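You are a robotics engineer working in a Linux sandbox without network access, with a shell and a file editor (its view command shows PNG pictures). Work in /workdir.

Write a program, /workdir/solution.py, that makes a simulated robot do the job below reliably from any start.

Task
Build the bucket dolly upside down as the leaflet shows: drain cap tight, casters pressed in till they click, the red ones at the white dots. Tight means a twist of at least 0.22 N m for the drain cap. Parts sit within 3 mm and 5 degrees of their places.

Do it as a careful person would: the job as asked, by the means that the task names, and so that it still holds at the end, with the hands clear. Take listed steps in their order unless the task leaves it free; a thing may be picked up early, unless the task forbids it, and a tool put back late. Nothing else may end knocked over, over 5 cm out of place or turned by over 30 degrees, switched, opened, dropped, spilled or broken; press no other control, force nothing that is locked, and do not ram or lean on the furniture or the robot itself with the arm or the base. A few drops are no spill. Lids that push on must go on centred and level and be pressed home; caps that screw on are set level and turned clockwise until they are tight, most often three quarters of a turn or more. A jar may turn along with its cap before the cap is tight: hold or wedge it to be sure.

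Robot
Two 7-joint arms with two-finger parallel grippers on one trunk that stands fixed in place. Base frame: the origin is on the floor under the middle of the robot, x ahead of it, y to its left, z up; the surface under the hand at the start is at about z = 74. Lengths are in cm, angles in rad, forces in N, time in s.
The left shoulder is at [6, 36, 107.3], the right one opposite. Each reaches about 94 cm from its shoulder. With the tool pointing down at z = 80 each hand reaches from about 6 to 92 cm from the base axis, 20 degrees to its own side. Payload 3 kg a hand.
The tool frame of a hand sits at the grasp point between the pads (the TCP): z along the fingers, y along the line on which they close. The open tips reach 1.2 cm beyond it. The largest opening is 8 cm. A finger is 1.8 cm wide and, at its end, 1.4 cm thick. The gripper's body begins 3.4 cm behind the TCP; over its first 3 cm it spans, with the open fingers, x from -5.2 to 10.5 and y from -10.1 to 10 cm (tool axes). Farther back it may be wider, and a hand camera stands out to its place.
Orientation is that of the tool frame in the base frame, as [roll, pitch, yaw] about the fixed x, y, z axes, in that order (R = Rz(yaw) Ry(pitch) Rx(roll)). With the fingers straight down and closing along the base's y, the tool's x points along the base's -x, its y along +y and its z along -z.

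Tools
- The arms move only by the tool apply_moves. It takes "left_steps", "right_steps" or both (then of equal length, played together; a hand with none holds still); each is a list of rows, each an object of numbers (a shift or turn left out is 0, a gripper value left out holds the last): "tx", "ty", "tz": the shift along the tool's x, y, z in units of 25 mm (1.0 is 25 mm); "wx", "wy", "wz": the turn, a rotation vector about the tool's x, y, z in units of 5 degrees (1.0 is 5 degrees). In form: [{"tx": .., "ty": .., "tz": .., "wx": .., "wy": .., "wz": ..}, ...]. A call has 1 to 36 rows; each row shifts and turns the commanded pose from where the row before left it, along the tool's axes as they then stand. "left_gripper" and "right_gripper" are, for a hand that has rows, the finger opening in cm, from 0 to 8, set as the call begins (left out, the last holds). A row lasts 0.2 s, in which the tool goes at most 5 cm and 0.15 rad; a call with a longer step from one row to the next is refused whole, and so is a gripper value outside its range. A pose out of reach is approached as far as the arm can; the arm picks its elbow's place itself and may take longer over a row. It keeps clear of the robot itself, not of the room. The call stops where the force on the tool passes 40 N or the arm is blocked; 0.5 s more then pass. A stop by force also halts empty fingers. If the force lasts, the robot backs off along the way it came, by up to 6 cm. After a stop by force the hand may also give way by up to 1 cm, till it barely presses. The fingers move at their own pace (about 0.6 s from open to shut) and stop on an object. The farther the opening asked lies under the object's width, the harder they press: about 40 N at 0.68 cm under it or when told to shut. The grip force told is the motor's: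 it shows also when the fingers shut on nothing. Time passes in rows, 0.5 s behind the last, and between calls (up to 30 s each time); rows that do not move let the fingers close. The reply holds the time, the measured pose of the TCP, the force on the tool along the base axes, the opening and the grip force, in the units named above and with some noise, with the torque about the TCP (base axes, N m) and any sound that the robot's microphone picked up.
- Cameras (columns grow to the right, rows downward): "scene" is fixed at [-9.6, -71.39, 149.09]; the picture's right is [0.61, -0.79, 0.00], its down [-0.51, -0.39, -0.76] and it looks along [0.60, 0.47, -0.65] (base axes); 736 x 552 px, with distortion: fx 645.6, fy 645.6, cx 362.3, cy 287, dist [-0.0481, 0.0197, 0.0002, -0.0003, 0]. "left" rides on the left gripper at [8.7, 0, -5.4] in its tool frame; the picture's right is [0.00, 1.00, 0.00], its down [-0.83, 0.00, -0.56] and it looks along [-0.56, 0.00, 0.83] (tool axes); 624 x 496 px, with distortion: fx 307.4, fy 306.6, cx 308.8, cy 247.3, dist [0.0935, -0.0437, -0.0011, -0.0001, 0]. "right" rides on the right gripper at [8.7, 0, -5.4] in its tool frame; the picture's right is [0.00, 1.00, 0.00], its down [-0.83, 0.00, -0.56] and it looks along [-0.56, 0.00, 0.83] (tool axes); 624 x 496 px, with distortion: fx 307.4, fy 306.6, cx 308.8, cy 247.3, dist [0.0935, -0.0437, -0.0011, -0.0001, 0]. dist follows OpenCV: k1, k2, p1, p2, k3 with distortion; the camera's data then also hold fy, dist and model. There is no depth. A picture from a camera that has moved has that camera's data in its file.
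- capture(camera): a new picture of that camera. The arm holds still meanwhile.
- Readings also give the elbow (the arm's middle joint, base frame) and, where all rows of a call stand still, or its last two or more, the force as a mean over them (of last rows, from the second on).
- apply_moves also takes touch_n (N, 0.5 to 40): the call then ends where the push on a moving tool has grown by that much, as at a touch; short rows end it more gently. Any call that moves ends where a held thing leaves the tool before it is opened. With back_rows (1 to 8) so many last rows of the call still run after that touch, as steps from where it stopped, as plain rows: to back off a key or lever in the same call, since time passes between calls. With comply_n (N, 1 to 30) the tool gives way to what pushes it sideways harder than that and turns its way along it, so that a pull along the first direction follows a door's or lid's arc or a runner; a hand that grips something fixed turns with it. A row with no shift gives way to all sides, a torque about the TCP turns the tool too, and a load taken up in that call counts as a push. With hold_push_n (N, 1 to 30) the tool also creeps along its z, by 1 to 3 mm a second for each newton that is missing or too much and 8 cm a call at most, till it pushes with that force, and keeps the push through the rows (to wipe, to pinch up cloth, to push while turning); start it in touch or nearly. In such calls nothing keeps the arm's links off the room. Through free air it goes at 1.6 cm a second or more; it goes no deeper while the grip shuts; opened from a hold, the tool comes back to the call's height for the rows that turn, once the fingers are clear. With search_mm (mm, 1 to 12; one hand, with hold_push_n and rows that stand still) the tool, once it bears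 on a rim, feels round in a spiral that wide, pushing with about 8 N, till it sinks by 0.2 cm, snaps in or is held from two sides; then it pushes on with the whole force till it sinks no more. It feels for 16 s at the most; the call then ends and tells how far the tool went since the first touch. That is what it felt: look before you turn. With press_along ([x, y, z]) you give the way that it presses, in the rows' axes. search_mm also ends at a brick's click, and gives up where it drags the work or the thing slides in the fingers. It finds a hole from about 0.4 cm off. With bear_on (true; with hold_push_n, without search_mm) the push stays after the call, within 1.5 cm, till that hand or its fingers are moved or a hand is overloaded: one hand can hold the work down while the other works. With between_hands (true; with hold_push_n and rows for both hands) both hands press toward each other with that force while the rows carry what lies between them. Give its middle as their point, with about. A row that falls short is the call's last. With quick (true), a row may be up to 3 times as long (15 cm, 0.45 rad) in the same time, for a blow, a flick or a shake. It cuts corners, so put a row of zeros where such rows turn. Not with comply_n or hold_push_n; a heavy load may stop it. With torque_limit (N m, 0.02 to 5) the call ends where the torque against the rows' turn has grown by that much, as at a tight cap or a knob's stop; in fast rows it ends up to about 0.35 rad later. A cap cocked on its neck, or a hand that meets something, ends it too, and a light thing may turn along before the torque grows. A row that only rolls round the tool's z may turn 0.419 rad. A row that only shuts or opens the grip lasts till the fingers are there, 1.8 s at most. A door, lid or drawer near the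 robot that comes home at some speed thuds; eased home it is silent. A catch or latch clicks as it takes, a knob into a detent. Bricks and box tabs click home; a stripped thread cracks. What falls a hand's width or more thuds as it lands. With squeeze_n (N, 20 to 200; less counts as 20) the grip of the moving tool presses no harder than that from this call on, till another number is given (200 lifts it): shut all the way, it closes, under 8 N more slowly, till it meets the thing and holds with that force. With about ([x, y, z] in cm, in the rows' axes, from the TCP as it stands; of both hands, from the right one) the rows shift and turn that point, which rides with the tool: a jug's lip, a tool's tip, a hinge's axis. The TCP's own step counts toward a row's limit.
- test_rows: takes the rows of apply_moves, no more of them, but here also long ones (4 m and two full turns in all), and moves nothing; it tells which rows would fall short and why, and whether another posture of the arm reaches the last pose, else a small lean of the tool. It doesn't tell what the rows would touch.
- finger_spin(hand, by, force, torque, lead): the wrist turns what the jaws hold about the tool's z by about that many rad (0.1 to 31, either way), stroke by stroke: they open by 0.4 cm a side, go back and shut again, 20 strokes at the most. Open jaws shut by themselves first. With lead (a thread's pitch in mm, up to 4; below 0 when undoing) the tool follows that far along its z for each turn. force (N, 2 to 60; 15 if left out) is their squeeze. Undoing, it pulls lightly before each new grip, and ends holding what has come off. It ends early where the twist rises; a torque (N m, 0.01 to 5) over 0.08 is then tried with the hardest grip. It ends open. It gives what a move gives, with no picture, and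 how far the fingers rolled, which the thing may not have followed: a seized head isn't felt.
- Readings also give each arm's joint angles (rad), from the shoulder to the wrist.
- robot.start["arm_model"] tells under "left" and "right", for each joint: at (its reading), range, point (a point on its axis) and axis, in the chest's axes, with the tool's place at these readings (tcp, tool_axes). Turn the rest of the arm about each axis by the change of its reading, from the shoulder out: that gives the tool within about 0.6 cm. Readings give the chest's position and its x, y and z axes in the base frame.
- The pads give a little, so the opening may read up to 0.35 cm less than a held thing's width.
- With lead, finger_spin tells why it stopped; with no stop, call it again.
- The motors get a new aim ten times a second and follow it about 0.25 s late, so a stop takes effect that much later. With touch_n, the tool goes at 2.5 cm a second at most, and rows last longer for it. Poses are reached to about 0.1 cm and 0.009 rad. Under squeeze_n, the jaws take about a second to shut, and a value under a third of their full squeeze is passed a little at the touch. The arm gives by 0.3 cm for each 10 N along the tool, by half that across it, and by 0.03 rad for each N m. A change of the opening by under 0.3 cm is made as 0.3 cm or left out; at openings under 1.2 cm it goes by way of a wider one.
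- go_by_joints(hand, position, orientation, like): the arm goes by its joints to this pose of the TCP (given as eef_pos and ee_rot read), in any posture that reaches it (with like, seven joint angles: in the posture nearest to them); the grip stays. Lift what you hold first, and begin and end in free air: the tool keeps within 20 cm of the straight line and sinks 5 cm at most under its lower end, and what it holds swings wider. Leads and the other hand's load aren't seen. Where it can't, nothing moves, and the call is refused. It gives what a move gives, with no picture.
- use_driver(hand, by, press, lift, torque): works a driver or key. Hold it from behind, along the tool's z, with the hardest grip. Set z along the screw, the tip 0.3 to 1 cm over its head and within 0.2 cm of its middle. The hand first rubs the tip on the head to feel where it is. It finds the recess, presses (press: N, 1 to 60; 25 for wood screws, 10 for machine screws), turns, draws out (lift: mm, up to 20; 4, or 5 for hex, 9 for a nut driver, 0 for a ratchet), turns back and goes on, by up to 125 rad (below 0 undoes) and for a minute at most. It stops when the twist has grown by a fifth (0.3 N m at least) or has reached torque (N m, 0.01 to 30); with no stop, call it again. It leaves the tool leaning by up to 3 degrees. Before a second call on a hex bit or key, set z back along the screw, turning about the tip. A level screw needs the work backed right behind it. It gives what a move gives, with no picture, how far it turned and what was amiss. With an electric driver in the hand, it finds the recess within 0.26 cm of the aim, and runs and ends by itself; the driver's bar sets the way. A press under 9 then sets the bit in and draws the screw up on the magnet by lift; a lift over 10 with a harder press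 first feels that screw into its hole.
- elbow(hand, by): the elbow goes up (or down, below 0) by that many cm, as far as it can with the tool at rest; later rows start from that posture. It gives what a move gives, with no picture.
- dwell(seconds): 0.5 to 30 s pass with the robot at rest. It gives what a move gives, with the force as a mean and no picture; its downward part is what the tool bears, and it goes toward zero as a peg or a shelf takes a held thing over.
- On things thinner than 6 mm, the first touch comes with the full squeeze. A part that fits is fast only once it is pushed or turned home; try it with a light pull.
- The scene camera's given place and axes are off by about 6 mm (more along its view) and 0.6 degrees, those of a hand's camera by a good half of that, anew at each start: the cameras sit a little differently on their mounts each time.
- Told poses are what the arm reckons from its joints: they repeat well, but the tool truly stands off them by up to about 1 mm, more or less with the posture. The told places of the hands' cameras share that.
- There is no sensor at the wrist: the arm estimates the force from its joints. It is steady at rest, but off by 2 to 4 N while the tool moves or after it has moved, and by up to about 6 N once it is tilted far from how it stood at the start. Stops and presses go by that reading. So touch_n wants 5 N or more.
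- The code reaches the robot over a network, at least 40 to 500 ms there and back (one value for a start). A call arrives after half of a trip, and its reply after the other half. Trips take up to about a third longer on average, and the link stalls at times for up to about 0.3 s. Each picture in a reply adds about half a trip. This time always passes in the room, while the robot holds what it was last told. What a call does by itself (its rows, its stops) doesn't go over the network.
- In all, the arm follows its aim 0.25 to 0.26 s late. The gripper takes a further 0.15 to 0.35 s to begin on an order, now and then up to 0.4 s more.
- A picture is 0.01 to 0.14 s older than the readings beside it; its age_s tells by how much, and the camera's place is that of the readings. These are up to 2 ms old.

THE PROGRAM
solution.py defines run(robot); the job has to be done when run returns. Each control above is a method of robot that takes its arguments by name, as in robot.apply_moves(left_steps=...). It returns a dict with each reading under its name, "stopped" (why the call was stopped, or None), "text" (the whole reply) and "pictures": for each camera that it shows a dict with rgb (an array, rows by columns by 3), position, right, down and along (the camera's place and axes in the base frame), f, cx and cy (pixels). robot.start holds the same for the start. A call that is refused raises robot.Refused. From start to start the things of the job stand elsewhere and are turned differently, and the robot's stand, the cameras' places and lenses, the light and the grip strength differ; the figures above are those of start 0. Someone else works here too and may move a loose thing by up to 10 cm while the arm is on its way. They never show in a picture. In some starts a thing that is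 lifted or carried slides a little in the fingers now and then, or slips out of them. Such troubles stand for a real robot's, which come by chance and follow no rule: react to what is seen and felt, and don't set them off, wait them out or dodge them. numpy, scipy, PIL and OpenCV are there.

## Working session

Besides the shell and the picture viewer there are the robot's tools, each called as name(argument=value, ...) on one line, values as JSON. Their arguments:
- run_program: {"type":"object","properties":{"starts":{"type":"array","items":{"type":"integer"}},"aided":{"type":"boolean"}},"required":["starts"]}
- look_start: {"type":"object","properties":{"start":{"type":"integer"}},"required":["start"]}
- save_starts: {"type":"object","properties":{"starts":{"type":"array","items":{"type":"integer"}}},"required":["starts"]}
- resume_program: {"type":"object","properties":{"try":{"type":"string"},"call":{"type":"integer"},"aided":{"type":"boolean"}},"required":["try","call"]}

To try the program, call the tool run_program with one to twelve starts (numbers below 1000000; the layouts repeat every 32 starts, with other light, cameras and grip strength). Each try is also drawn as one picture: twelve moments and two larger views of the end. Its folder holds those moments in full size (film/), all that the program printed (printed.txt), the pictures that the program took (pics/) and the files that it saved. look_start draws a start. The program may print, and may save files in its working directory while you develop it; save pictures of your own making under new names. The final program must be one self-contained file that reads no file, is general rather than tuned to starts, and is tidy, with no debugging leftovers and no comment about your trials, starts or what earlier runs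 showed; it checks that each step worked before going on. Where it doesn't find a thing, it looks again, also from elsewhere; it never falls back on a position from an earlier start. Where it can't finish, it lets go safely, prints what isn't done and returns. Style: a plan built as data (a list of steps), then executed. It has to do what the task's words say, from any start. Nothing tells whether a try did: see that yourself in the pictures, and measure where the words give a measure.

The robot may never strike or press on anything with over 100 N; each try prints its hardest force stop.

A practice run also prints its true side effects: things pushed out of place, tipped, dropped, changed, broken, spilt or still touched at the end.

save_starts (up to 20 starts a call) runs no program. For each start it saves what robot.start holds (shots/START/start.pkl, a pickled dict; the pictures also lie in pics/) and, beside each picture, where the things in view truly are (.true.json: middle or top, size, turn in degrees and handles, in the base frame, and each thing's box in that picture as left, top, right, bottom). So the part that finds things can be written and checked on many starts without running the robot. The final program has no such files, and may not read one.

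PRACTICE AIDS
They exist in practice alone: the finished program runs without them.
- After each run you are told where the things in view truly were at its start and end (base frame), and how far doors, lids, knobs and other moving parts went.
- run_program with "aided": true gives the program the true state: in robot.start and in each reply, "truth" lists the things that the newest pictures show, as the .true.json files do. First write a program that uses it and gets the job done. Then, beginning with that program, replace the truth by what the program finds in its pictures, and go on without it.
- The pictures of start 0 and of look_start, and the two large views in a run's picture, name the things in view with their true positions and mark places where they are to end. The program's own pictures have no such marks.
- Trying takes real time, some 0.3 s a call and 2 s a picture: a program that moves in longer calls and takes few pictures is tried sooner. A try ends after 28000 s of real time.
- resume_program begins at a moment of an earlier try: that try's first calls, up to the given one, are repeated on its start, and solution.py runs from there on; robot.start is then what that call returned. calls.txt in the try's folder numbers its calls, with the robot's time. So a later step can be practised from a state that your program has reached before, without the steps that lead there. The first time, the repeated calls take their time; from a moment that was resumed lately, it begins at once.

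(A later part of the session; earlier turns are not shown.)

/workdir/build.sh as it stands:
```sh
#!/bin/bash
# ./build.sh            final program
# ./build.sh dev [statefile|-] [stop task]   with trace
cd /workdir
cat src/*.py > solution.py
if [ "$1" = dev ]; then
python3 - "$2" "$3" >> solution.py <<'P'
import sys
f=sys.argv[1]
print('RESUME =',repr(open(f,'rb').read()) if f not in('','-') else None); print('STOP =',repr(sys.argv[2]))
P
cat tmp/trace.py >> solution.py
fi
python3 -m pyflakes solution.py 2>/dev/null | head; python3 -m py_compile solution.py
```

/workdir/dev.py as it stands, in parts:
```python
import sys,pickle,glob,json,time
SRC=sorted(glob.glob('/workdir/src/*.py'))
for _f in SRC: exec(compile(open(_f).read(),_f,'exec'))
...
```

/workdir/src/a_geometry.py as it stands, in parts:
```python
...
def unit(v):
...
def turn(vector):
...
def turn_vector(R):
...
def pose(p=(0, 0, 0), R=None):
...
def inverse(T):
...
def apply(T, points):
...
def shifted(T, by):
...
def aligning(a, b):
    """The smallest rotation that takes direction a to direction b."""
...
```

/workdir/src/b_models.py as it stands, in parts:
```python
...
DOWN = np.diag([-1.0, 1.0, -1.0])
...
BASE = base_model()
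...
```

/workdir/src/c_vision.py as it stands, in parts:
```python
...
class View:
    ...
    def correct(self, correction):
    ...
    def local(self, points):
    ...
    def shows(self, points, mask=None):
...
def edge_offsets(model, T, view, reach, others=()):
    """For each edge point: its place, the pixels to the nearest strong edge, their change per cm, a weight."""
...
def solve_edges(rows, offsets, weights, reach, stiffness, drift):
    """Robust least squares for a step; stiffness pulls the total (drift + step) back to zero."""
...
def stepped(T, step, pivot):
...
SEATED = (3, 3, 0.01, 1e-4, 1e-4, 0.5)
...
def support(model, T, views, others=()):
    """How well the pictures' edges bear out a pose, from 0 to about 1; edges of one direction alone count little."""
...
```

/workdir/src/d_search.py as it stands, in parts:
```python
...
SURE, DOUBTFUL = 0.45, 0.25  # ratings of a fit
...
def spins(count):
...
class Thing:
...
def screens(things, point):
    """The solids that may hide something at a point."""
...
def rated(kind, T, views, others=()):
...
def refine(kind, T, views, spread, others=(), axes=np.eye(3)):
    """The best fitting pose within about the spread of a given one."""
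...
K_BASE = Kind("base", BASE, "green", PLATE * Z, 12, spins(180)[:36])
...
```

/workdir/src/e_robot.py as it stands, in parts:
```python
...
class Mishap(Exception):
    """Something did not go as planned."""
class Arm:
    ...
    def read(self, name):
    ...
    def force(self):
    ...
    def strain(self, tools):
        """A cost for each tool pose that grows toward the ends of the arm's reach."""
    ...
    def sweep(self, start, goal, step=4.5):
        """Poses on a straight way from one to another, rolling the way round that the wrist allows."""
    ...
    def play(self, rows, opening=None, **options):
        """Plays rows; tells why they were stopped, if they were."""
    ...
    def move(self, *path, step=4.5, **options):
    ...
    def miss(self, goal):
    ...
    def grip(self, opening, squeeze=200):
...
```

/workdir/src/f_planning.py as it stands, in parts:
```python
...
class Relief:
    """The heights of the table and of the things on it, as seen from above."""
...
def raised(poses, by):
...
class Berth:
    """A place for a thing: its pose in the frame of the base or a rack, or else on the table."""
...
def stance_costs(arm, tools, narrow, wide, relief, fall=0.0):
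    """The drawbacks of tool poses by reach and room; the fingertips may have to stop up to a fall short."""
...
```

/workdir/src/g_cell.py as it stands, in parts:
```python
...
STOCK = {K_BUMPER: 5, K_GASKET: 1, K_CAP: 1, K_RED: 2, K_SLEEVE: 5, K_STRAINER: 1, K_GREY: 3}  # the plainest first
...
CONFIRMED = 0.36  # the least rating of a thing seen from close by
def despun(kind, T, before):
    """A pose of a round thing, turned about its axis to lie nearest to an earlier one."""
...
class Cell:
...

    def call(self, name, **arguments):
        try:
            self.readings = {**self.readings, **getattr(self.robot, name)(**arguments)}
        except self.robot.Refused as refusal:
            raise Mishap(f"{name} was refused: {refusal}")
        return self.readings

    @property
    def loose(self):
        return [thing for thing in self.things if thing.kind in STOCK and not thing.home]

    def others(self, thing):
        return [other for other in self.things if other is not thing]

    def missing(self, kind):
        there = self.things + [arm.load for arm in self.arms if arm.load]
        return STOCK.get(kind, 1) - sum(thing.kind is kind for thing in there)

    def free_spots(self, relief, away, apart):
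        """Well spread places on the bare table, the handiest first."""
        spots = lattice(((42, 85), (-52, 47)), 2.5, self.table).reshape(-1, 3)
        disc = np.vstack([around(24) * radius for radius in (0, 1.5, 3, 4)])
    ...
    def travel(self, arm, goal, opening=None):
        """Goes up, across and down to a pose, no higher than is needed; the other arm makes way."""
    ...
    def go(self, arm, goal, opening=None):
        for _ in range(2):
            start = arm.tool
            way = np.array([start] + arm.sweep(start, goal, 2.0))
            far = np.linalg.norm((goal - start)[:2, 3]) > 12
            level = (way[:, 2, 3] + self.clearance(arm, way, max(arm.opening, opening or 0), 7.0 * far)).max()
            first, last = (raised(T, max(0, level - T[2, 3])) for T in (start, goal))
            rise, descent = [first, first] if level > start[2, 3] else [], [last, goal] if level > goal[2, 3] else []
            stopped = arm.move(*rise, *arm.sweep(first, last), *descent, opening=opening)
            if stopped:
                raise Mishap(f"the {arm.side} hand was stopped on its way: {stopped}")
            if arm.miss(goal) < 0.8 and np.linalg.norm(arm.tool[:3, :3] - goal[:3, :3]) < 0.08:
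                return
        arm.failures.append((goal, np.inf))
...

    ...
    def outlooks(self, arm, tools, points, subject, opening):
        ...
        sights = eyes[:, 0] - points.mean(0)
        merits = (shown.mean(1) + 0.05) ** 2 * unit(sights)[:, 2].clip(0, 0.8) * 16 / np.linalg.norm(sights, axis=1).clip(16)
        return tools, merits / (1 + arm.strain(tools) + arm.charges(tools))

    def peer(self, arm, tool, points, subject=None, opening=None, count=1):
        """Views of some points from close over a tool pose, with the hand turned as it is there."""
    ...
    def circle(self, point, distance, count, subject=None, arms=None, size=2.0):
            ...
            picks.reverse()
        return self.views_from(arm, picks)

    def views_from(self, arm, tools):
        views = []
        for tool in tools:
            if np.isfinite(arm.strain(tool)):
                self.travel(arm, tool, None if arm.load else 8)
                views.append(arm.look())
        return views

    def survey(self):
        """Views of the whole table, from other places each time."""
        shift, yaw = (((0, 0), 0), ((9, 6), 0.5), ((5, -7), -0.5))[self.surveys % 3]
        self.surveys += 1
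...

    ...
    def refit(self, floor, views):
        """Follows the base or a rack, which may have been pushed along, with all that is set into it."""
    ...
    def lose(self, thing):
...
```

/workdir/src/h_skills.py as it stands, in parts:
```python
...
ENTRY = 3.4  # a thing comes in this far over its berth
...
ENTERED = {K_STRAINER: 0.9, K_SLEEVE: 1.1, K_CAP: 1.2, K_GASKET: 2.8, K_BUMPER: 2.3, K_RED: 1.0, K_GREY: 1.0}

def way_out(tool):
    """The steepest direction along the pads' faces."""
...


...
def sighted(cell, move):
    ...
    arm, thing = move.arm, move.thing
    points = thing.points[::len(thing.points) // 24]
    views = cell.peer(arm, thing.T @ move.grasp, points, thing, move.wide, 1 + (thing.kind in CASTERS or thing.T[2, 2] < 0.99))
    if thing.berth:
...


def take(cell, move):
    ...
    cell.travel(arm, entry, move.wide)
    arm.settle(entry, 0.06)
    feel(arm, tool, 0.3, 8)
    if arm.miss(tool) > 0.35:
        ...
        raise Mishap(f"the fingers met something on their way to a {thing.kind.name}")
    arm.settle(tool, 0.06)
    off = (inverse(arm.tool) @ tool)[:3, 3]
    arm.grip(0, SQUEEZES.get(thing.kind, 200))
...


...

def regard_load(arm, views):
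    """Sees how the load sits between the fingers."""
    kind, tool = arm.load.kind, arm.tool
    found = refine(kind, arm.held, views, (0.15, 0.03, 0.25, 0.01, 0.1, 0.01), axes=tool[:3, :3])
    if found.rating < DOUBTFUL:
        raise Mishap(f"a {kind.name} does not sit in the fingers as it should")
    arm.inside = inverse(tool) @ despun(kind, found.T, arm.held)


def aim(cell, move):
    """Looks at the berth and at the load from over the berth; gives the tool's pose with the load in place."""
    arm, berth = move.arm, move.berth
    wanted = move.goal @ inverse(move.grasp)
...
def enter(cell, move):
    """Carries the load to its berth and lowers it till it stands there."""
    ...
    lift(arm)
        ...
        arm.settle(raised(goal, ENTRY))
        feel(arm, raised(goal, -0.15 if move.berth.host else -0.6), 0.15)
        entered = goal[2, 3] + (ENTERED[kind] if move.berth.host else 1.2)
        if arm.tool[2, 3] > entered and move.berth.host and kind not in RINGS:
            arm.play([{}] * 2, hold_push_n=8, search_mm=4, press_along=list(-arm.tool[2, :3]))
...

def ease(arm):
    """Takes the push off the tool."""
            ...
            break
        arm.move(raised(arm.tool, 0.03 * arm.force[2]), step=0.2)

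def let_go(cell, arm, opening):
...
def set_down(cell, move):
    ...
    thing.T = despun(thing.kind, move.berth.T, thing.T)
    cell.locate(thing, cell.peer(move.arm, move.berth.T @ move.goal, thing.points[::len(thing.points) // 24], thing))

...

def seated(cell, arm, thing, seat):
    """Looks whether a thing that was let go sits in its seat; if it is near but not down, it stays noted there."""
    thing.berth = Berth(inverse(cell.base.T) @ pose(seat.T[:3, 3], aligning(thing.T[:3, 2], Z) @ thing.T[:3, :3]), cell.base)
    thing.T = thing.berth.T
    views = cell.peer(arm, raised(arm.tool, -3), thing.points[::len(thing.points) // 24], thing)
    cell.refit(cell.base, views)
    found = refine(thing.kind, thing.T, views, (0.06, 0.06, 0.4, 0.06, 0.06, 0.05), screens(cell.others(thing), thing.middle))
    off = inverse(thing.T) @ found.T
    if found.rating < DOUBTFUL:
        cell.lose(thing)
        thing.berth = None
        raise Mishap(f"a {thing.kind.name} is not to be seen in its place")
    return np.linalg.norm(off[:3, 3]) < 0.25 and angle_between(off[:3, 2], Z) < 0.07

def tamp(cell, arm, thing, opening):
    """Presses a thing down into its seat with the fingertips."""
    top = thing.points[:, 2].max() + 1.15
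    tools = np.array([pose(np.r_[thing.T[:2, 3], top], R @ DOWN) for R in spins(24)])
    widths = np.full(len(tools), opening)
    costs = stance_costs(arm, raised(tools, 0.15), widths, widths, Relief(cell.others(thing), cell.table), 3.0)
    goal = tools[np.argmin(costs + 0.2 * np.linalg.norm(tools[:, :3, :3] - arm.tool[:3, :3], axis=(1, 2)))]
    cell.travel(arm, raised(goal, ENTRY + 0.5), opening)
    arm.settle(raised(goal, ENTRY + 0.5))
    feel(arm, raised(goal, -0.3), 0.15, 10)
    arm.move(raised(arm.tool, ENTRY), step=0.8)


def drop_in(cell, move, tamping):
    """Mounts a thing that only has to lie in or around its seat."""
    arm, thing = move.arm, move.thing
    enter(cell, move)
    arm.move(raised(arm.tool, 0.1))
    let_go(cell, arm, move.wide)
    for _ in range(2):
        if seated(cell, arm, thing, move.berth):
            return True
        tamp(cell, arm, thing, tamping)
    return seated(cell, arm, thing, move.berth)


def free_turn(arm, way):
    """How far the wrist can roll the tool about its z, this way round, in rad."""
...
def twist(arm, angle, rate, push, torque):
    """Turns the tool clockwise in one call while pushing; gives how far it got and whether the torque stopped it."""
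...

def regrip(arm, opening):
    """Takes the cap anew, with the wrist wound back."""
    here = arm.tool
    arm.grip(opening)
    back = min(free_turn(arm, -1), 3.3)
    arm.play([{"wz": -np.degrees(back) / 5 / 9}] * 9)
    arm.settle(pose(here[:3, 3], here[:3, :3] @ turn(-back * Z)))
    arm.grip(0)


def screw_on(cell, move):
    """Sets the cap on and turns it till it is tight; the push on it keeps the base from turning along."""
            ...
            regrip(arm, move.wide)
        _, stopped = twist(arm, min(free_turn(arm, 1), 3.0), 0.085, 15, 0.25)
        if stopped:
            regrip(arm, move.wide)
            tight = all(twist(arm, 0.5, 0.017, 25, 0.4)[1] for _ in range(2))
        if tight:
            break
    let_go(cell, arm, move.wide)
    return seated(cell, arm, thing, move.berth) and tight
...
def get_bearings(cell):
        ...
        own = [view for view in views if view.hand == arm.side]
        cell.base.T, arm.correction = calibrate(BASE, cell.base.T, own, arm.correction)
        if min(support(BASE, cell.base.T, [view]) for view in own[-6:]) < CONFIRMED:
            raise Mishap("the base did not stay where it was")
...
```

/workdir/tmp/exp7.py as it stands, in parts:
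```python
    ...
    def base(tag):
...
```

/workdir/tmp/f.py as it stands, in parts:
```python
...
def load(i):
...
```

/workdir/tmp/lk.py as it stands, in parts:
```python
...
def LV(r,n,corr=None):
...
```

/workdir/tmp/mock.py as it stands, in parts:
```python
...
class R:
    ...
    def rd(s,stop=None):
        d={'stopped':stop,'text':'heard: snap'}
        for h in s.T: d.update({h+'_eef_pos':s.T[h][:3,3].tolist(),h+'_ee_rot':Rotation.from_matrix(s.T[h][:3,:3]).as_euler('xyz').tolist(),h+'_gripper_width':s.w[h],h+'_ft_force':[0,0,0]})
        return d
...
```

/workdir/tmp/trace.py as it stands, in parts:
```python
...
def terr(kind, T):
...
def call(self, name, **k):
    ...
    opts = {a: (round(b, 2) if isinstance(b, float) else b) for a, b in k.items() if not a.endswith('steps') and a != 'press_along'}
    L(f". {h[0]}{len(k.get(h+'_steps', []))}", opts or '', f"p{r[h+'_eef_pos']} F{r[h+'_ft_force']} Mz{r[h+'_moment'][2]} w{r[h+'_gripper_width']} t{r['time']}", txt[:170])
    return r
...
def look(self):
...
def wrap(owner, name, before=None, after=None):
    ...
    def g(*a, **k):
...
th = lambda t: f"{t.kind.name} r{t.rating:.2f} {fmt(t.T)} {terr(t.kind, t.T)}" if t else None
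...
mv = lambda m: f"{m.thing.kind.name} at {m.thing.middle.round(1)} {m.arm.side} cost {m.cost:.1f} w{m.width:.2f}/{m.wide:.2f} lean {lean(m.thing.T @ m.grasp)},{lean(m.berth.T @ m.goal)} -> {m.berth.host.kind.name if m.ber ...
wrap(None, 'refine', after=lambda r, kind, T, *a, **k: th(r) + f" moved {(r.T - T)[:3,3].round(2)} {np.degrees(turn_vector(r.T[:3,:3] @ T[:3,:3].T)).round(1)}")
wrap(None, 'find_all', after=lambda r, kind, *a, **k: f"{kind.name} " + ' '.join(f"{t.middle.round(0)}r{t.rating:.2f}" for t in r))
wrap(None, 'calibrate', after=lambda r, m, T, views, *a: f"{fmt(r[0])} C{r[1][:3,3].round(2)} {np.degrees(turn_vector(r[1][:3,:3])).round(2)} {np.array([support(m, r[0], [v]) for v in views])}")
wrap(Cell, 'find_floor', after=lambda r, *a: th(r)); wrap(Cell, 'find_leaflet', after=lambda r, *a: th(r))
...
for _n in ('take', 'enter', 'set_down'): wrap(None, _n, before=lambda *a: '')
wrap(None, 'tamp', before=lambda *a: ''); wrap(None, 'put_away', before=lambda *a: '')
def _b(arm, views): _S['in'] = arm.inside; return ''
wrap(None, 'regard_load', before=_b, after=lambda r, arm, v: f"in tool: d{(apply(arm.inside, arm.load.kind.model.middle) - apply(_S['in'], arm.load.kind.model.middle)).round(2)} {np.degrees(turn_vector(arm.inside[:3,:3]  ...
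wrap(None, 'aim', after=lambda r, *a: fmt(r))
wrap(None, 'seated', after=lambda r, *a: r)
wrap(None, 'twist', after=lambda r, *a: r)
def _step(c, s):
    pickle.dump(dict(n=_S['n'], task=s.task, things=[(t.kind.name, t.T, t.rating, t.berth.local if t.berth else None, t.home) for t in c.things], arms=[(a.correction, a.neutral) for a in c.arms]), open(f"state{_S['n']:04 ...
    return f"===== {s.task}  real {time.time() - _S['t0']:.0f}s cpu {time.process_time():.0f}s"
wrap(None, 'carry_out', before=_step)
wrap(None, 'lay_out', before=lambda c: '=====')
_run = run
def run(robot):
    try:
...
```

```bash
cd /workdir && cat > tmp/ed.py <<'E'
def sub(f,*pairs):
    f=f if '/' in f else [g for g in __import__('glob').glob('/workdir/src/*.py') if g.split('/')[-1].startswith(f)][0]
    s=open(f).read()
    for a,b in zip(pairs[::2],pairs[1::2]):
        assert s.count(a)==1,(s.count(a),a)
        s=s.replace(a,b)
    open(f,'w').write(s)
def redef(f,name,text):
    """replace a top-level def or a method by name"""
    import re
    f=[g for g in __import__('glob').glob('/workdir/src/*.py') if g.split('/')[-1].startswith(f)][0]
    L=open(f).read().split('\n')
    idx=[i for i,l in enumerate(L) if re.match(rf'\s*def {name}\(',l)]
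    assert len(idx)==1,(name,idx)
    i=idx[0];ind=len(L[i])-len(L[i].lstrip());j=i+1
    while j<len(L) and (not L[j].strip() or len(L[j])-len(L[j].lstrip())>ind): j+=1
    while not L[j-1].strip(): j-=1
    new=text.strip('\n').split('\n') if text.strip() else []
    if not new:
        while j<len(L) and not L[j].strip(): j+=1
    L[i:j]=new
    open(f,'w').write('\n'.join(L))
E
python3 - <<'E'
import sys; sys.path.insert(0,'tmp')
from ed import *
redef('c','calibrate','''
def calibrate(model, poses, views, correction):
    """Fits a level thing's pose together with the error of the camera's mount; gives both.

    It begins from the poses at which each view by itself shows the thing.
    """
    stiffness = 1 / np.array(SEATED + (0.3, 0.3, 0.3, 0.006, 0.006, 0.006)) ** 2
    T, drift = poses[0], np.r_[np.zeros(6), correction[:3, 3], turn_vector(correction[:3, :3])]
    for reach in (20, 5, 4, 3, 2, 1.5, 1.5):
        pivot, found = apply(T, model.middle), []
        for view, own_pose in zip(views, poses):
            view.correct(correction)
            seen, offsets, slopes, weights = edge_offsets(model, own_pose, view, min(reach, 5))
            points = apply(T @ inverse(own_pose), seen)
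            own = -slopes @ view.camera[:3, :3]
            found.append((np.c_[slopes, np.cross(points - pivot, slopes), own, np.cross(view.local(points), own)],
                          offsets + np.sum(slopes * (seen - points), 1), weights))
        step = solve_edges(*(np.concatenate(column) for column in zip(*found)), reach, stiffness, drift)
        T, drift = stepped(T, step[:6], pivot), drift + step
        poses, correction = [T] * len(views), correction @ pose(step[6:9], turn(step[9:]))
    for view in views:
        view.correct(correction)
    return T, correction
''')
redef('e','settle','''
    def settle(self, goal, within=0.06):
        """Creeps up on a pose close by."""
        for _ in range(4):
            off = (goal - self.tool)[:3, 3]
            if np.linalg.norm(off * (1, 1, 0.4)) < within:
                break
            self.move(shifted(goal, -0.35 * off), step=1.0)
''')
sub('e','''    @property
    def held(self):''','''    @property
    def torque(self):
        """What holds against a clockwise turn about the vertical."""
        return float(self.read("moment")[2])

    @property
    def held(self):''')
sub('g',"*arm.sweep(first, last), *descent, opening=opening)","*arm.sweep(first, last), *descent, goal, opening=opening)",
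"merits = (shown.mean(1) + 0.05) ** 2 * unit(sights)[:, 2].clip(0, 0.8) * 16 / np.linalg.norm(sights, axis=1).clip(16)",
"""merits = (shown.mean(1) + 0.05) ** 2 * unit(sights)[:, 2].clip(0, 0.8) * 16 / np.linalg.norm(sights, axis=1).clip(16)
        merits *= unit(p.mean(1))[:, 2].clip(0, 0.95)""",
"(((0, 0), 0), ((9, 6), 0.5), ((5, -7), -0.5))","(((0, 0), 0), ((4, 7), 0.6), ((4, -7), -0.6))")
redef('g','views_from','''
    def views_from(self, arm, tools):
        """A view from each tool pose, or from as near to it as the arm reaches."""
        views = []
        for tool in tools:
            tries = np.array([shifted(tool, back * unit((arm.shoulder - tool[:3, 3]) * (1, 1, 0))) for back in range(0, 16, 3)])
            for reached in tries[arm.strain(tries) < 2.5][:1]:
                self.travel(arm, reached, None if arm.load else 8)
                views.append(arm.look())
        return views
''')
sub('h','''        cell.base.T, arm.correction = calibrate(BASE, cell.base.T, own, arm.correction)
        if min(support(BASE, cell.base.T, [view]) for view in own[-6:]) < CONFIRMED:''',
'''        own = [view for view in own if view.shows(cell.base.points).mean() > 0.4]
        poses = [refine(K_BASE, cell.base.T, [view], (0.5, 0.5, 0.01, 1e-4, 1e-4, 0.02)).T for view in own]
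        cell.base.T, arm.correction = calibrate(BASE, poses, own, arm.correction)
        if min(support(BASE, cell.base.T, [view]) for view in own) < CONFIRMED:''',
"    arm.settle(entry, 0.06)\n    feel(arm, tool, 0.3, 8)","    arm.settle(entry, 0.1)\n    feel(arm, tool, 0.3, 8)",
"    arm.settle(tool, 0.06)\n","    arm.settle(tool, 0.12)\n",
'''        feel(arm, raised(goal, -0.15 if move.berth.host else -0.6), 0.15)
        entered = goal[2, 3] + (ENTERED[kind] if move.berth.host else 1.2)
''','''        beyond, slack = (0.15, ENTERED[kind]) if move.berth.host else (0.6, 1.2)
        feel(arm, raised(goal, -beyond), 0.15, slack=slack + beyond)
        entered = goal[2, 3] + slack
''')
redef('h','feel','''
def feel(arm, goal, step, force=7, slack=0.3):
    """Creeps to a pose. A touch ends that if it comes within the slack of the pose, or twice at one place."""
    for _ in range(3):
        before = arm.tool
        if not arm.move(goal, step=step, touch_n=force) or arm.miss(before) < 0.3 or arm.miss(goal) < slack:
            return
''')
redef('h','regard_load','''
def regard_load(arm, views):
    """Sees how the load sits between the fingers: as it was taken, unless it has plainly slid."""
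    kind, axes = arm.load.kind, arm.tool[:3, :3]
    found = rated(kind, fit(kind.model, arm.held, views, (0.02,) * 3 + (0.002,) * 3, (6, 4, 3, 2), axes=axes), views)
    slid = refine(kind, arm.held, views, (0.15, 0.03, 0.3, 0.01, 0.1, 0.01), axes=axes)
    if slid.rating > found.rating + 0.15:
        found = slid
    if found.rating < DOUBTFUL:
        raise Mishap(f"a {kind.name} does not sit in the fingers as it should")
    arm.inside = inverse(arm.tool) @ despun(kind, found.T, arm.held)
''')
redef('h','seated','''
def seated(cell, arm, thing, seat):
    """Looks whether a thing that was let go lies level in its seat, and notes it there."""
    kind = thing.kind
    thing.berth = Berth(inverse(cell.base.T) @ pose(seat.T[:3, 3], aligning(thing.T[:3, 2], Z) @ thing.T[:3, :3]), cell.base)
    thing.T = thing.berth.T
    views = cell.peer(arm, raised(arm.tool, -3), marks(thing), thing)
    cell.refit(cell.base, views)
    others = screens(cell.others(thing), thing.middle)
    found = rated(kind, fit(kind.model, thing.T, views, (0.025, 0.025, 0.03, 1e-4, 1e-4, 0.1), (5, 3, 2), others), views, others)
    return found.rating > CONFIRMED and np.linalg.norm((found.T - thing.T)[:3, 3]) < 0.2
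''')
redef('h','tamp','''
def tamp(cell, arm, thing, opening):
    """Presses a thing into its seat with the fingertips; tells whether they came down far enough."""
    top = thing.points[:, 2].max() + 1.15
    tools = np.array([pose(np.r_[thing.T[:2, 3], top], R @ DOWN) for R in spins(24)])
    widths = np.full(len(tools), opening)
    costs = stance_costs(arm, raised(tools, 0.15), widths, widths, Relief(cell.others(thing), cell.table), 3.0)
    goal = tools[np.argmin(costs + 0.2 * np.linalg.norm(tools[:, :3, :3] - arm.tool[:3, :3], axis=(1, 2)))]
    cell.travel(arm, raised(goal, ENTRY + 0.5), opening)
    arm.settle(raised(goal, ENTRY + 0.5))
    feel(arm, raised(goal, -0.5), 0.15, 10, 0.7)
    height = arm.tool[2, 3] - top
    arm.move(raised(arm.tool, ENTRY), step=0.8)
    return -0.35 < height < 0.2
''')
redef('h','drop_in','''
def drop_in(cell, move, tamping):
    """Mounts a thing that only has to lie in or around its seat."""
    arm, thing = move.arm, move.thing
    enter(cell, move)
    arm.move(raised(arm.tool, 0.1))
    let_go(cell, arm, move.wide)
    if seated(cell, arm, thing, move.berth) or tamp(cell, arm, thing, tamping) or seated(cell, arm, thing, move.berth):
        return True
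    thing.berth = None
    cell.lose(thing)
    return False
''')
redef('h','twist','''
def run_down(arm):
    """One stroke clockwise; tells whether a rising torque ended it."""
    rows = [{"wz": 1.0}] * min(36, int(np.degrees(free_turn(arm, 1) - 0.5) / 5))
    return bool(arm.play(rows, hold_push_n=15, torque_limit=0.35))


def tighten(arm):
    """Turns on in small steps under a firm push; tells whether the twist came up to what is asked."""
    arm.play([{}], hold_push_n=22)
    torques = []
    while len(torques) < (10 if max(torques, default=0) > TIGHT else 6) and max(torques, default=0) < TIGHT + 0.3:
        arm.play([{"wz": 0.4}, {}])
        torques.append(arm.torque)
    arm.play([{"wz": -0.2}])
    return max(torques) > TIGHT + 0.17
''')
redef('h','regrip','''
def regrip(arm, opening):
    """Takes the cap anew, with the wrist wound back."""
    ease(arm)
    here = arm.tool
    arm.grip(opening)
    back = min(free_turn(arm, -1), 3.7)
    arm.play([{"wz": -np.degrees(back) / 5 / 10}] * 10 + [{}] * 2)
    arm.settle(pose(here[:3, 3], here[:3, :3] @ turn(-back * Z)), 0.1)
    arm.grip(0)
''')
sub('h','''        _, stopped = twist(arm, min(free_turn(arm, 1), 3.0), 0.085, 15, 0.25)
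        if stopped:
            regrip(arm, move.wide)
            tight = all(twist(arm, 0.5, 0.017, 25, 0.4)[1] for _ in range(2))
        if tight:
            break
''','''        tight = run_down(arm) and tighten(arm)
        if tight:
            break
    ease(arm)
''',
'''def free_turn(arm, way):''','''TIGHT = 0.22  # N m


def free_turn(arm, way):''',
'''    points = thing.points[::len(thing.points) // 24]
    views = cell.peer(arm, thing.T @ move.grasp, points, thing''','''    views = cell.peer(arm, thing.T @ move.grasp, marks(thing), thing''',
"move.berth.T @ move.goal, thing.points[::len(thing.points) // 24], thing","move.berth.T @ move.goal, marks(thing), thing",
'''def way_out(tool):''','''def marks(thing):
    """A few points of a thing, by which to judge a view of it."""
    return thing.points[::len(thing.points) // 24]


def way_out(tool):''',
"        arm.move(raised(arm.tool, 0.03 * arm.force[2]), step=0.2)","        arm.move(raised(arm.tool, 0.04 * arm.force[2]), step=0.3)")
sub('/workdir/tmp/trace.py',"wrap(None, 'twist', after=lambda r, *a: r)","wrap(None, 'run_down', after=lambda r, *a: r); wrap(None, 'tighten', after=lambda r, *a: r)",
"wrap(None, 'tamp', before=lambda *a: '')","wrap(None, 'tamp', before=lambda *a: '', after=lambda r, *a: r)",
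""" t{r['time']}", txt[:170])""",""" t{r['time']}", f"q{np.round(r[h+'_joint angles'],1).tolist()}".replace(' ','') if len(k.get(h+'_steps', [])) > 2 and 'touch_n' not in k else '', txt.replace('the force on the tool changed by as much as was asked','TOUCH').split('; the commanded')[0][:200], ' '.join(l for l in r['text'].split('\\n') if 'heard' in l))""",
"wrap(None, 'seated', after=lambda r, *a: r)","""wrap(None, 'seated', after=lambda r, *a: r)
_fit = fit
def fit(model, T, views, *a, **k):
    import sys
    r = _fit(model, T, views, *a, **k); who = sys._getframe(1).f_code.co_name
    if who in ('seated', 'regard_load'):
        kind = [q for q in STOCK if q.model is model][0]; o = a[2] if len(a) > 2 else ()
        L('snug', f"r{rated(kind, r, views, o).rating:.2f} moved {(r - T)[:3,3].round(2)} yaw {np.degrees(turn_vector(r[:3,:3] @ T[:3,:3].T))[2]:.1f}", terr(kind, r), 'PRIOR', terr(kind, T)[6:28])
    return r""",
"wrap(None, 'refine', after=lambda r, kind, T, *a, **k: th(r)","wrap(None, 'refine', after=lambda r, kind, T, *a, **k: f'base {r.rating:.2f} {r.T[:2,3]}' if kind is K_BASE else th(r)")
sub('/workdir/tmp/mock.py',"h+'_ft_force':[0,0,0]}","h+'_ft_force':[0,0,0],h+'_moment':[0,0,.6]}")
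E
cat > tmp/t.py <<'E'
from lk import *
for ns in ([3,5,7,9,21,23,25,27,29,31],):
    V=[LV('016',n,np.eye(4)) for n in ns];b=Thing(K_BASE,pose((57.42,-11.12,74)))
    V=[v for v in V if v.shows(b.points).mean()>.4]
    P=[refine(K_BASE,b.T,[v],(0.5, 0.5, 0.01, 1e-4, 1e-4, 0.02)).T for v in V];print(np.array(P)[:,:2,3].T)
    T,C=calibrate(BASE,P,V,np.eye(4));print(T[:3,3],C[:3,3],np.degrees(turn_vector(C[:3,:3])),np.array([support(BASE,T,[v]) for v in V]))
E
export OMP_NUM_THREADS=1; python3 tmp/t.py; python3 tmp/mock.py 1 | tail; ./build.sh dev
```

```text
[[ 57.43  57.41  58.42  57.42  57.8   57.85  57.5   58.36]
 [-11.18 -11.12 -10.51 -10.84 -11.57 -11.51 -10.86 -10.55]]
[ 57.98 -10.98  74.01] [0.14 0.31 0.18] [-0.44  0.03  0.06] [0.67 0.77 0.75 0.77 0.76 0.75 0.75 0.71]
The dolly is built.
1 385 39.58510899543762
```

run_program(starts=[0,1,2], aided=true)

```text
start 0: the program ran to its end; ended at 983 s after 488 calls; force stops 0; side effects: dolly caster4 is still touched; picture: runs/017_start0/film.png
truly, at the start (base frame, cm): rubber bumper middle [64.4, -59.9, 74.8], turned 141.0 degrees; caster sleeve middle [63.2, -42.7, 75.5], turned 51.0 degrees; rubber bumper middle [52.6, -49.1, 74.8], turned 168.0 degrees; caster sleeve middle [73.4, -45.6, 75.5], turned 144.0 degrees; rubber bumper middle [51.7, -40.8, 74.8], turned -10.0 degrees; caster sleeve middle [43.5, -42.9, 75.5], turned -46.0 degrees; rubber bumper middle [44.9, -61.7, 74.8], turned -59.0 degrees; caster sleeve middle [39.9, -27.3, 75.5], turned 163.0 degrees; rubber bumper middle [55.0, -61.4, 74.8], turned -62.0 degrees; caster sleeve middle [69.1, -41.0, 75.5], turned 92.0 degrees; drain strainer middle [59.2, -49.3, 75.2], turned 113.0 degrees; drain gasket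 middle [86.5, -53.2, 74.4], turned -100.0 degrees; plain caster middle [42.5, 18.0, 75.5], turned 151.0 degrees; plain caster middle [45.5, 33.2, 75.5], turned -65.0 degrees; braked caster middle [54.0, 14.9, 78.8], turned -90.0 degrees; braked caster middle [71.1, 21.8, 78.8], turned 140.0 degrees
truly, at the end (base frame, cm): rubber bumper middle [71.6, -13.3, 78.2], turned 152.0 degrees; caster sleeve middle [44.9, -17.1, 79.5], turned 83.0 degrees; rubber bumper middle [44.9, -17.1, 78.2], turned -158.0 degrees; caster sleeve middle [64.3, 1.7, 79.5], turned 152.0 degrees; rubber bumper middle [59.7, -24.9, 78.2], turned -54.0 degrees; caster sleeve middle [59.7, -24.9, 79.5], turned -30.0 degrees; rubber bumper middle [47.8, -0.6, 78.2], turned 88.0 degrees; caster sleeve middle [47.8, -0.6, 79.5], turned 164.0 degrees; rubber bumper middle [64.3, 1.7, 78.2], turned 35.0 degrees; caster sleeve middle [71.6, -13.3, 79.5], turned 86.0 degrees; drain gasket middle [57.6, -10.8, 77.8], turned -5.0 degrees; plain caster middle [42.5, 18.0, 75.5], turned 151.0 degrees; plain caster middle [45.5, 33.2, 75.5], turned -65.0 degrees; braked caster middle [47.5, -2.2, 83.1], turned -100.0 degrees; braked caster middle [75.2, 4.3, 84.6], turned 147.0 degrees; plain caster middle [41.9, 5.4, 75.5], turned 55.0 degrees
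Mishap: a bumper does not go into its place.
Mishap: a bumper does not go into its place.
Mishap: a sleeve does not sit in the fingers as it should.
Mishap: the left hand does not reach [ 47. -19.  91.].
Mishap: the left hand does not reach [74.  0. 84.].
Mishap: the left hand does not reach [74.  0. 84.].
Mishap: the left hand does not reach [74.  0. 84.].
Mishap: the left hand does not reach [74.  0. 84.].
Mishap: the left hand does not reach [74.  0. 84.].
Mishap: the left hand does not reach [74.  0. 84.].
Mishap: the left hand does not reach [74.  0. 84.].
Mishap: the left hand does not reach [80.  8. 84.].
Mishap: the left hand does not reach [80.  8. 84.].
Not done: red caster into socket 4; grey caster into socket 1; grey caster into socket 2; grey caster into socket 5

start 1: the program ran to its end; ended at 248 s after 82 calls; force stops 0; side effects: none; picture: runs/017_start1/film.png
truly, at the start (base frame, cm): rubber bumper middle [48.7, -48.4, 74.8], turned -53.0 degrees; caster sleeve middle [64.3, -35.1, 75.5], turned 137.0 degrees; rubber bumper middle [47.7, -28.0, 74.8], turned -11.0 degrees; caster sleeve middle [51.5, -19.5, 75.8], turned -90.0 degrees; rubber bumper middle [60.7, -27.3, 74.8], turned -73.0 degrees; caster sleeve middle [44.1, -37.7, 75.5], turned 158.0 degrees; rubber bumper middle [77.7, -33.3, 74.8], turned -178.0 degrees; caster sleeve middle [53.9, -29.8, 75.5], turned 98.0 degrees; rubber bumper middle [69.0, -27.3, 74.8], turned 93.0 degrees; caster sleeve middle [55.4, -38.3, 75.5], turned -2.0 degrees; drain strainer middle [79.6, 4.4, 75.2], turned 133.0 degrees; drain gasket middle [84.3, -21.9, 74.4], turned -152.0 degrees; plain caster middle [49.0, 39.2, 78.8], turned -90.0 degrees; plain caster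 middle [59.7, 50.9, 75.5], turned -155.0 degrees; braked caster middle [54.0, 29.9, 78.8], turned -90.0 degrees; braked caster middle [84.0, 34.8, 75.5], turned 97.0 degrees
truly, at the end (base frame, cm): rubber bumper middle [48.7, -48.4, 74.8], turned -53.0 degrees; caster sleeve middle [64.3, -35.1, 75.5], turned 137.0 degrees; rubber bumper middle [47.7, -28.0, 74.8], turned -11.0 degrees; caster sleeve middle [51.5, -19.5, 75.8], turned -90.0 degrees; rubber bumper middle [60.7, -27.3, 74.8], turned -73.0 degrees; caster sleeve middle [44.1, -37.7, 75.5], turned 158.0 degrees; rubber bumper middle [77.7, -33.3, 74.8], turned -178.0 degrees; caster sleeve middle [53.9, -29.8, 75.5], turned 98.0 degrees; rubber bumper middle [69.0, -27.3, 74.8], turned 93.0 degrees; caster sleeve middle [55.4, -38.3, 75.5], turned -2.0 degrees; drain strainer middle [79.6, 4.4, 75.2], turned 133.0 degrees; drain gasket middle [84.3, -21.9, 74.4], turned -152.0 degrees; plain caster middle [49.0, 39.2, 78.8], turned -90.0 degrees; plain caster middle [59.7, 50.9, 75.5], turned -155.0 degrees; braked caster middle [54.0, 29.9, 78.8], turned -90.0 degrees; braked caster middle [84.0, 34.8, 75.5], turned 97.0 degrees
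Mishap: the left hand does not reach [80.  4. 83.].
Mishap: the left hand does not reach [80.  8. 83.].
Mishap: the left hand does not reach [80.  4. 78.].
Mishap: the left hand does not reach [76.  4. 83.].
Mishap: the left hand does not reach [77.  2. 83.].
Mishap: the left hand does not reach [80.  5. 79.].
Mishap: the left hand does not reach [74. -1. 83.].
Not done: strainer into the drain; gasket over the drain; drain cap screwed tight; bumper over socket 1; bumper over socket 2; bumper over socket 3; bumper over socket 4; bumper over socket 5; sleeve into socket 1; sleeve into socket 2; sleeve into socket 3; sleeve into socket 4; sleeve into socket 5; red caster into socket 3; red caster into socket 4; grey caster into socket 1; grey caster into socket 2; grey caster into socket 5

start 2: the program ran to its end; ended at 927 s after 362 calls; force stops 0; side effects: dolly gasket on the floor; picture: runs/017_start2/film.png
truly, at the start (base frame, cm): rubber bumper middle [50.3, -41.0, 74.8], turned 49.0 degrees; caster sleeve middle [52.3, -25.8, 75.5], turned 85.0 degrees; rubber bumper middle [52.2, -54.4, 74.8], turned -65.0 degrees; caster sleeve middle [47.4, -30.5, 75.5], turned 95.0 degrees; rubber bumper middle [69.6, -51.3, 74.8], turned 0.0 degrees; caster sleeve middle [57.7, -38.2, 75.5], turned 147.0 degrees; rubber bumper middle [61.4, -47.9, 74.8], turned -25.0 degrees; caster sleeve middle [59.8, -56.5, 75.5], turned -57.0 degrees; rubber bumper middle [69.4, -37.8, 74.8], turned 1.0 degrees; caster sleeve middle [78.9, -34.2, 75.5], turned 102.0 degrees; drain strainer middle [85.7, -26.1, 75.2], turned -177.0 degrees; drain gasket middle [90.6, -28.9, 74.4], turned 104.0 degrees; plain caster middle [47.2, 28.4, 75.5], turned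 180.0 degrees; plain caster middle [64.0, 29.2, 78.8], turned -90.0 degrees; braked caster middle [51.2, 14.0, 76.8], turned 8.0 degrees; braked caster middle [70.6, 33.4, 78.3], turned -73.0 degrees
truly, at the end (base frame, cm): rubber bumper middle [50.3, -41.0, 74.8], turned 49.0 degrees; caster sleeve middle [52.3, -25.8, 75.5], turned 85.0 degrees; rubber bumper middle [52.2, -54.4, 74.8], turned -65.0 degrees; caster sleeve middle [47.4, -30.5, 75.5], turned 95.0 degrees; rubber bumper middle [69.6, -51.3, 74.8], turned 0.0 degrees; caster sleeve middle [57.7, -38.2, 75.5], turned 147.0 degrees; rubber bumper middle [61.4, -47.9, 74.8], turned -25.0 degrees; caster sleeve middle [59.8, -56.5, 75.5], turned -57.0 degrees; rubber bumper middle [69.4, -37.8, 74.8], turned 1.0 degrees; caster sleeve middle [78.9, -34.2, 75.5], turned 102.0 degrees; drain strainer middle [63.1, -6.1, 79.2], turned -90.0 degrees; drain gasket middle [88.0, 20.5, 0.4], turned 85.0 degrees; plain caster middle [47.2, 28.4, 75.5], turned 180.0 degrees; plain caster middle [64.0, 29.2, 78.8], turned -90.0 degrees; braked caster middle [51.2, 14.0, 76.8], turned 8.0 degrees; braked caster middle [70.6, 33.4, 78.3], turned -73.0 degrees
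Mishap: the left hand does not reach [ 70.   4. 104.].
Mishap: the left hand does not reach [ 73.  12. 104.].
Mishap: the right hand does not reach [ 73. -62. 104.].
Mishap: no gasket is to be seen.
Mishap: the right hand does not reach [ 73. -62. 104.].
Mishap: no gasket is to be seen.
Mishap: the right hand does not reach [ 73. -62. 104.].
Mishap: no gasket is to be seen.
Mishap: the right hand does not reach [ 73. -62. 104.].
Not done: gasket over the drain; drain cap screwed tight; bumper over socket 1; bumper over socket 2; bumper over socket 3; bumper over socket 4; bumper over socket 5; sleeve into socket 1; sleeve into socket 2; sleeve into socket 3; sleeve into socket 4; sleeve into socket 5; red caster into socket 3; red caster into socket 4; grey caster into socket 1; grey caster into socket 2; grey caster into socket 5
```

```bash
cd /workdir; tail -qn1 runs/017*/log.txt
```

```text
 488  end real 1249s cpu 131s
  82  end real 232s cpu 76s
 362  end real 753s cpu 162s
```

```bash
cd /workdir; cat > tmp/v.sh <<'E'
#!/bin/bash
# v.sh RUN from to [grep-v pattern] : compact log
awk -v a=$2 -v b=$3 '$1>=a && $1<=b' /workdir/runs/$1/log.txt | grep -v " look \| refine = base${4:+\|$4}" | sed -e "s/'[a-z]*_gripper'/g/; s/'//g; s/np.float64//g; s/, /,/g; s/  */ /g; s/squeeze_n: 200,//; s/ hand)/)/; s/out of reach,approached as far as the arm can/OOR/" | cut -c1-${W:-200}
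E
chmod +x tmp/v.sh; tmp/v.sh 017_start1 0 75 | grep '\. l\|MISHAP' | cut -c1-210 | head -32; tmp/v.sh 017_start2 0 400 | grep -B3 OOR | grep '\. [lr]' | head -14
```

```text
 2 . l7 {g: 8.0} p[49.08,45.06,103.65] F[0.0,0.3,-0.3] Mz0.21 w8.01 t4.9 q[-0.0,-0.1,-0.2,2.3,-0.1,1.2,-0.2] 
 4 . l7 {g: 8.0} p[73.07,41.93,103.52] F[0.9,0.7,0.5] Mz0.27 w8.01 t7.8 q[-0.0,0.6,-0.1,1.2,0.0,1.5,-0.1] 
 6 . l8 {g: 8.0} p[73.18,11.96,103.73] F[0.6,0.6,0.0] Mz0.25 w8.01 t10.7 q[0.3,0.8,0.0,0.9,0.1,1.7,0.3] 
 8 . l7 {g: 8.0} p[49.14,15.06,103.55] F[-0.2,1.1,-0.1] Mz0.22 w8.01 t13.6 q[0.3,-0.0,0.1,2.2,0.1,1.2,0.4] 
 10 . l13 p[19.93,57.87,111.88] F[-0.1,0.1,0.2] Mz0.15 w8.01 t17.5 q[-0.2,-1.2,-0.6,2.7,-0.5,1.6,-0.4] 
 20 . l23 {g: 8.0} p[60.72,5.31,98.35] F[0.4,0.2,1.3] Mz0.26 w8.01 t44.3 q[0.9,0.3,-0.4,2.0,-0.2,0.8,-2.0] 
 22 . l19 {g: 8.0} p[50.89,7.75,96.92] F[-0.2,1.1,0.8] Mz0.15 w8.01 t49.4 q[1.1,0.1,-0.6,2.3,0.1,0.8,-0.0] 
 24 . l15 {g: 8.0} p[56.28,0.95,98.24] F[-0.4,-0.2,-0.4] Mz0.12 w8.01 t53.8 q[1.2,0.4,-0.7,1.9,0.6,1.0,1.3] 
 26 . l3 {g: 8.0} p[57.75,3.34,90.71] F[-1.4,-0.3,0.5] Mz0.25 w8.01 t55.9 q[1.1,0.5,-0.6,1.9,0.7,0.9,1.1] 
 28 . l15 {g: 8.0} p[54.8,5.37,90.35] F[-0.3,-0.6,0.0] Mz0.21 w8.01 t60.3 q[1.1,0.4,-0.5,2.1,0.3,0.7,-0.1] 
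 30 . l19 {g: 8.0} p[58.09,3.82,90.74] F[0.4,0.5,0.0] Mz0.28 w8.01 t65.5 q[0.8,0.4,-0.3,2.1,-0.2,0.6,-1.8] 
 32 . l23 p[20.24,58.05,112.15] F[0.3,1.4,1.0] Mz0.21 w8.01 t73.8 q[-0.2,-1.2,-0.5,2.7,-0.5,1.6,-0.4] 
 46 . l19 {g: 8.0} p[83.86,34.28,86.86] F[-0.2,2.2,0.5] Mz0.27 w8.01 t132.5 q[0.3,1.0,-0.4,1.2,0.1,0.9,-2.1] 
 48 . l19 {g: 8.0} p[81.57,34.55,86.61] F[0.4,0.0,1.4] Mz0.22 w8.01 t137.7 q[0.4,1.0,-0.6,1.2,0.6,1.1,-0.2] 
 50 . l15 {g: 8.0} p[83.98,34.88,87.03] F[-0.3,-0.6,-0.3] Mz0.22 w8.01 t142.1 q[0.3,1.1,-0.7,1.0,0.9,1.3,1.2] 
 52 . l9 {g: 8.0} p[49.01,39.42,90.24] F[0.1,-1.3,0.1] Mz0.09 w8.01 t167.7 q[1.0,-0.1,-1.2,2.7,0.2,0.4,1.7] 
 54 . l19 {g: 8.0} p[46.66,39.16,90.02] F[0.9,1.3,1.1] Mz0.18 w8.01 t172.8 q[1.1,-0.3,-1.3,2.7,-0.5,0.6,0.3] 
 56 . l17 {g: 8.0} p[50.44,41.31,89.95] F[-1.1,0.9,0.3] Mz0.19 w8.01 t177.6 q[1.4,-0.7,-1.6,2.5,-1.0,0.9,-1.5] 
 58 . l6 {g: 8.0} p[63.79,27.85,90.07] F[-0.5,1.2,0.5] Mz0.02 w8.01 t181.6 q[2.3,-0.7,-2.0,2.1,-1.1,1.0,-1.2] 
 60 . l19 {g: 8.0} p[61.56,28.36,89.69] F[0.6,0.2,0.6] Mz0.15 w8.01 t186.8 q[2.3,-0.5,-2.1,2.1,-0.7,0.8,0.6] 
 62 . l15 {g: 8.0} p[64.05,28.55,89.97] F[-1.2,-0.8,0.4] Mz0.18 w8.01 t191.2 q[2.4,-0.5,-2.3,2.1,-0.2,0.7,1.8] 
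 64 . l21 {g: 3.9} p[79.15,4.84,84.06] F[0.5,-0.5,0.0] Mz0.11 w3.88 t209.2 q[2.9,-1.7,-1.6,1.1,-1.7,1.3,0.3] left hand OOR: row 18 (row 18: joint 1 at its end (1 is at the shoulder); short by 0.6 cm a
 65 . l2 {g: 3.9} p[79.22,4.91,83.95] F[0.5,-1.0,0.5] Mz0.2 w3.88 t211.0 left hand OOR: row 1 (row 1: joint 1 at its end (1 is at the shoulder); short by 1.5 cm and 0.052 rad) 
 65 MISHAP the left hand does not reach [80. 4. 83.]
 66 . l13 {g: 3.9} p[79.24,5.36,83.92] F[-0.2,-1.4,0.9] Mz0.26 w3.88 t212.6 q[2.9,-1.6,-1.6,1.1,-1.7,1.3,0.4] left hand OOR: row 2 (row 2: joint 1 at its end (1 is at the shoulder); short by 0.1 cm an
 67 . l12 {g: 3.9} p[79.85,8.94,83.09] F[0.4,0.4,0.5] Mz0.14 w3.88 t215.9 q[2.9,-1.6,-1.6,1.1,-1.8,1.5,1.3] 
 67 MISHAP the left hand does not reach [80. 8. 83.]
 68 . l4 {g: 3.9} p[76.79,7.05,82.88] F[2.5,1.7,0.5] Mz0.32 w3.88 t217.9 q[2.9,-1.6,-1.6,1.2,-1.8,1.5,1.6] 
 70 . l5 {g: 3.9} p[76.78,7.0,82.77] F[0.7,0.1,0.8] Mz0.23 w3.88 t219.6 q[2.9,-1.7,-1.6,1.2,-1.9,1.6,1.6] left hand OOR: row 1 (row 1: joint 1 at its end (1 is at the shoulder); short by 2.7 cm and 0.
 71 . l5 {g: 3.9} p[76.77,6.98,82.78] F[0.6,0.0,1.0] Mz0.24 w3.88 t220.7 q[2.9,-1.7,-1.6,1.2,-1.9,1.6,1.6] left hand OOR: row 1 (row 1: joint 1 at its end (1 is at the shoulder); short by 2.8 cm and 0
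 71 MISHAP the left hand does not reach [80. 4. 78.]
 72 . l29 {g: 3.9} p[76.73,6.84,83.21] F[1.6,1.6,0.4] Mz0.15 w3.88 t222.9 q[2.9,-1.6,-1.6,1.2,-1.8,1.5,1.3] left hand OOR: row 5 (row 5: joint 1 at its end (1 is at the shoulder); short by 0.2 cm and 
 82 . l15 {g: 8.0} p[51.86,34.02,103.67] F[2.4,0.4,-0.4] Mz-0.09 w7.99 t245.8 q[1.6,-0.7,-1.3,2.2,-0.7,1.5,0.0] 
 84 . l7 {g: 8.0} p[75.93,31.02,103.51] F[1.5,-1.1,0.4] Mz0.03 w7.99 t249.2 q[2.7,-1.0,-2.0,1.0,-0.9,1.8,-0.2] 
 86 . l8 {g: 8.0} p[72.75,15.12,103.54] F[1.4,0.4,-0.1] Mz0.01 w7.99 t252.3 q[2.9,-1.2,-1.6,1.0,-1.2,2.0,0.1] left hand OOR: row 5 (row 5: joint 1 at its end (1 is at the shoulder); short by 3.8 cm an
 87 . l4 {g: 8.0} p[72.68,14.97,103.55] F[1.6,0.7,0.9] Mz-0.03 w7.99 t253.6 q[2.9,-1.2,-1.6,1.0,-1.2,2.0,0.1] left hand OOR: row 1 (row 1: joint 1 at its end (1 is at the shoulder); short by 3.7 cm an
 88 . l10 {g: 8.0} p[48.9,44.92,103.59] F[0.9,1.3,0.0] Mz0.1 w7.99 t256.6 q[1.5,-1.4,-1.2,2.2,-1.0,1.9,0.7] 
 90 . l7 {g: 8.0} p[73.11,41.97,103.64] F[-0.7,0.6,-1.3] Mz0.08 w7.99 t260.0 q[2.3,-1.3,-1.5,1.2,-1.2,2.0,0.4] 
 92 . l8 {g: 8.0} p[73.12,14.02,103.53] F[0.3,1.6,-1.1] Mz0.02 w7.99 t264.0 q[2.9,-1.3,-1.6,0.9,-1.1,1.9,0.7] left hand OOR: row 7 (row 7: joint 1 at its end (1 is at the shoulder); short by 1.8 cm an
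 93 . l2 {g: 8.0} p[73.0,13.56,103.57] F[-1.2,0.0,0.1] Mz-0.06 w7.99 t266.0 left hand OOR: row 1 (row 1: joint 1 at its end (1 is at the shoulder); short by 1.7 cm and 0.0 rad) 
 199 . l16 p[20.07,58.06,112.27] F[0.1,-0.1,0.1] Mz0.05 w7.99 t594.5 q[1.5,1.1,-2.7,2.7,0.4,1.5,-1.5] 
 200 . r11 {g: 8.0} p[51.86,-30.99,103.6] F[0.5,1.0,0.1] Mz-0.05 w7.99 t597.8 q[-1.6,-1.1,1.3,2.2,1.0,1.8,-0.1] 
 202 . r7 {g: 8.0} p[75.86,-31.02,103.67] F[1.5,0.9,0.2] Mz-0.09 w7.99 t601.2 q[-2.5,-1.1,1.7,1.1,1.2,1.9,0.2] 
 204 . r8 {g: 8.0} p[73.47,-55.78,103.58] F[0.7,0.2,-0.4] Mz-0.16 w7.99 t604.4 q[-2.9,-1.2,1.6,1.0,1.3,2.0,-0.1] right hand OOR: row 6 (row 6: joint 1 at its end (1 is at the shoulder); short by 1.7 c
 205 . r3 {g: 8.0} p[73.39,-56.01,103.58] F[1.2,-0.5,-0.2] Mz-0.26 w7.99 t605.7 q[-2.9,-1.2,1.6,1.0,1.2,2.0,-0.1] right hand OOR: row 1 (row 1: joint 1 at its end (1 is at the shoulder); short by 3.0 
 251 . l16 p[20.08,58.06,111.99] F[0.1,-0.2,-1.7] Mz0.08 w7.99 t698.8 q[1.5,1.1,-2.7,2.7,0.4,1.5,-1.5] 
```

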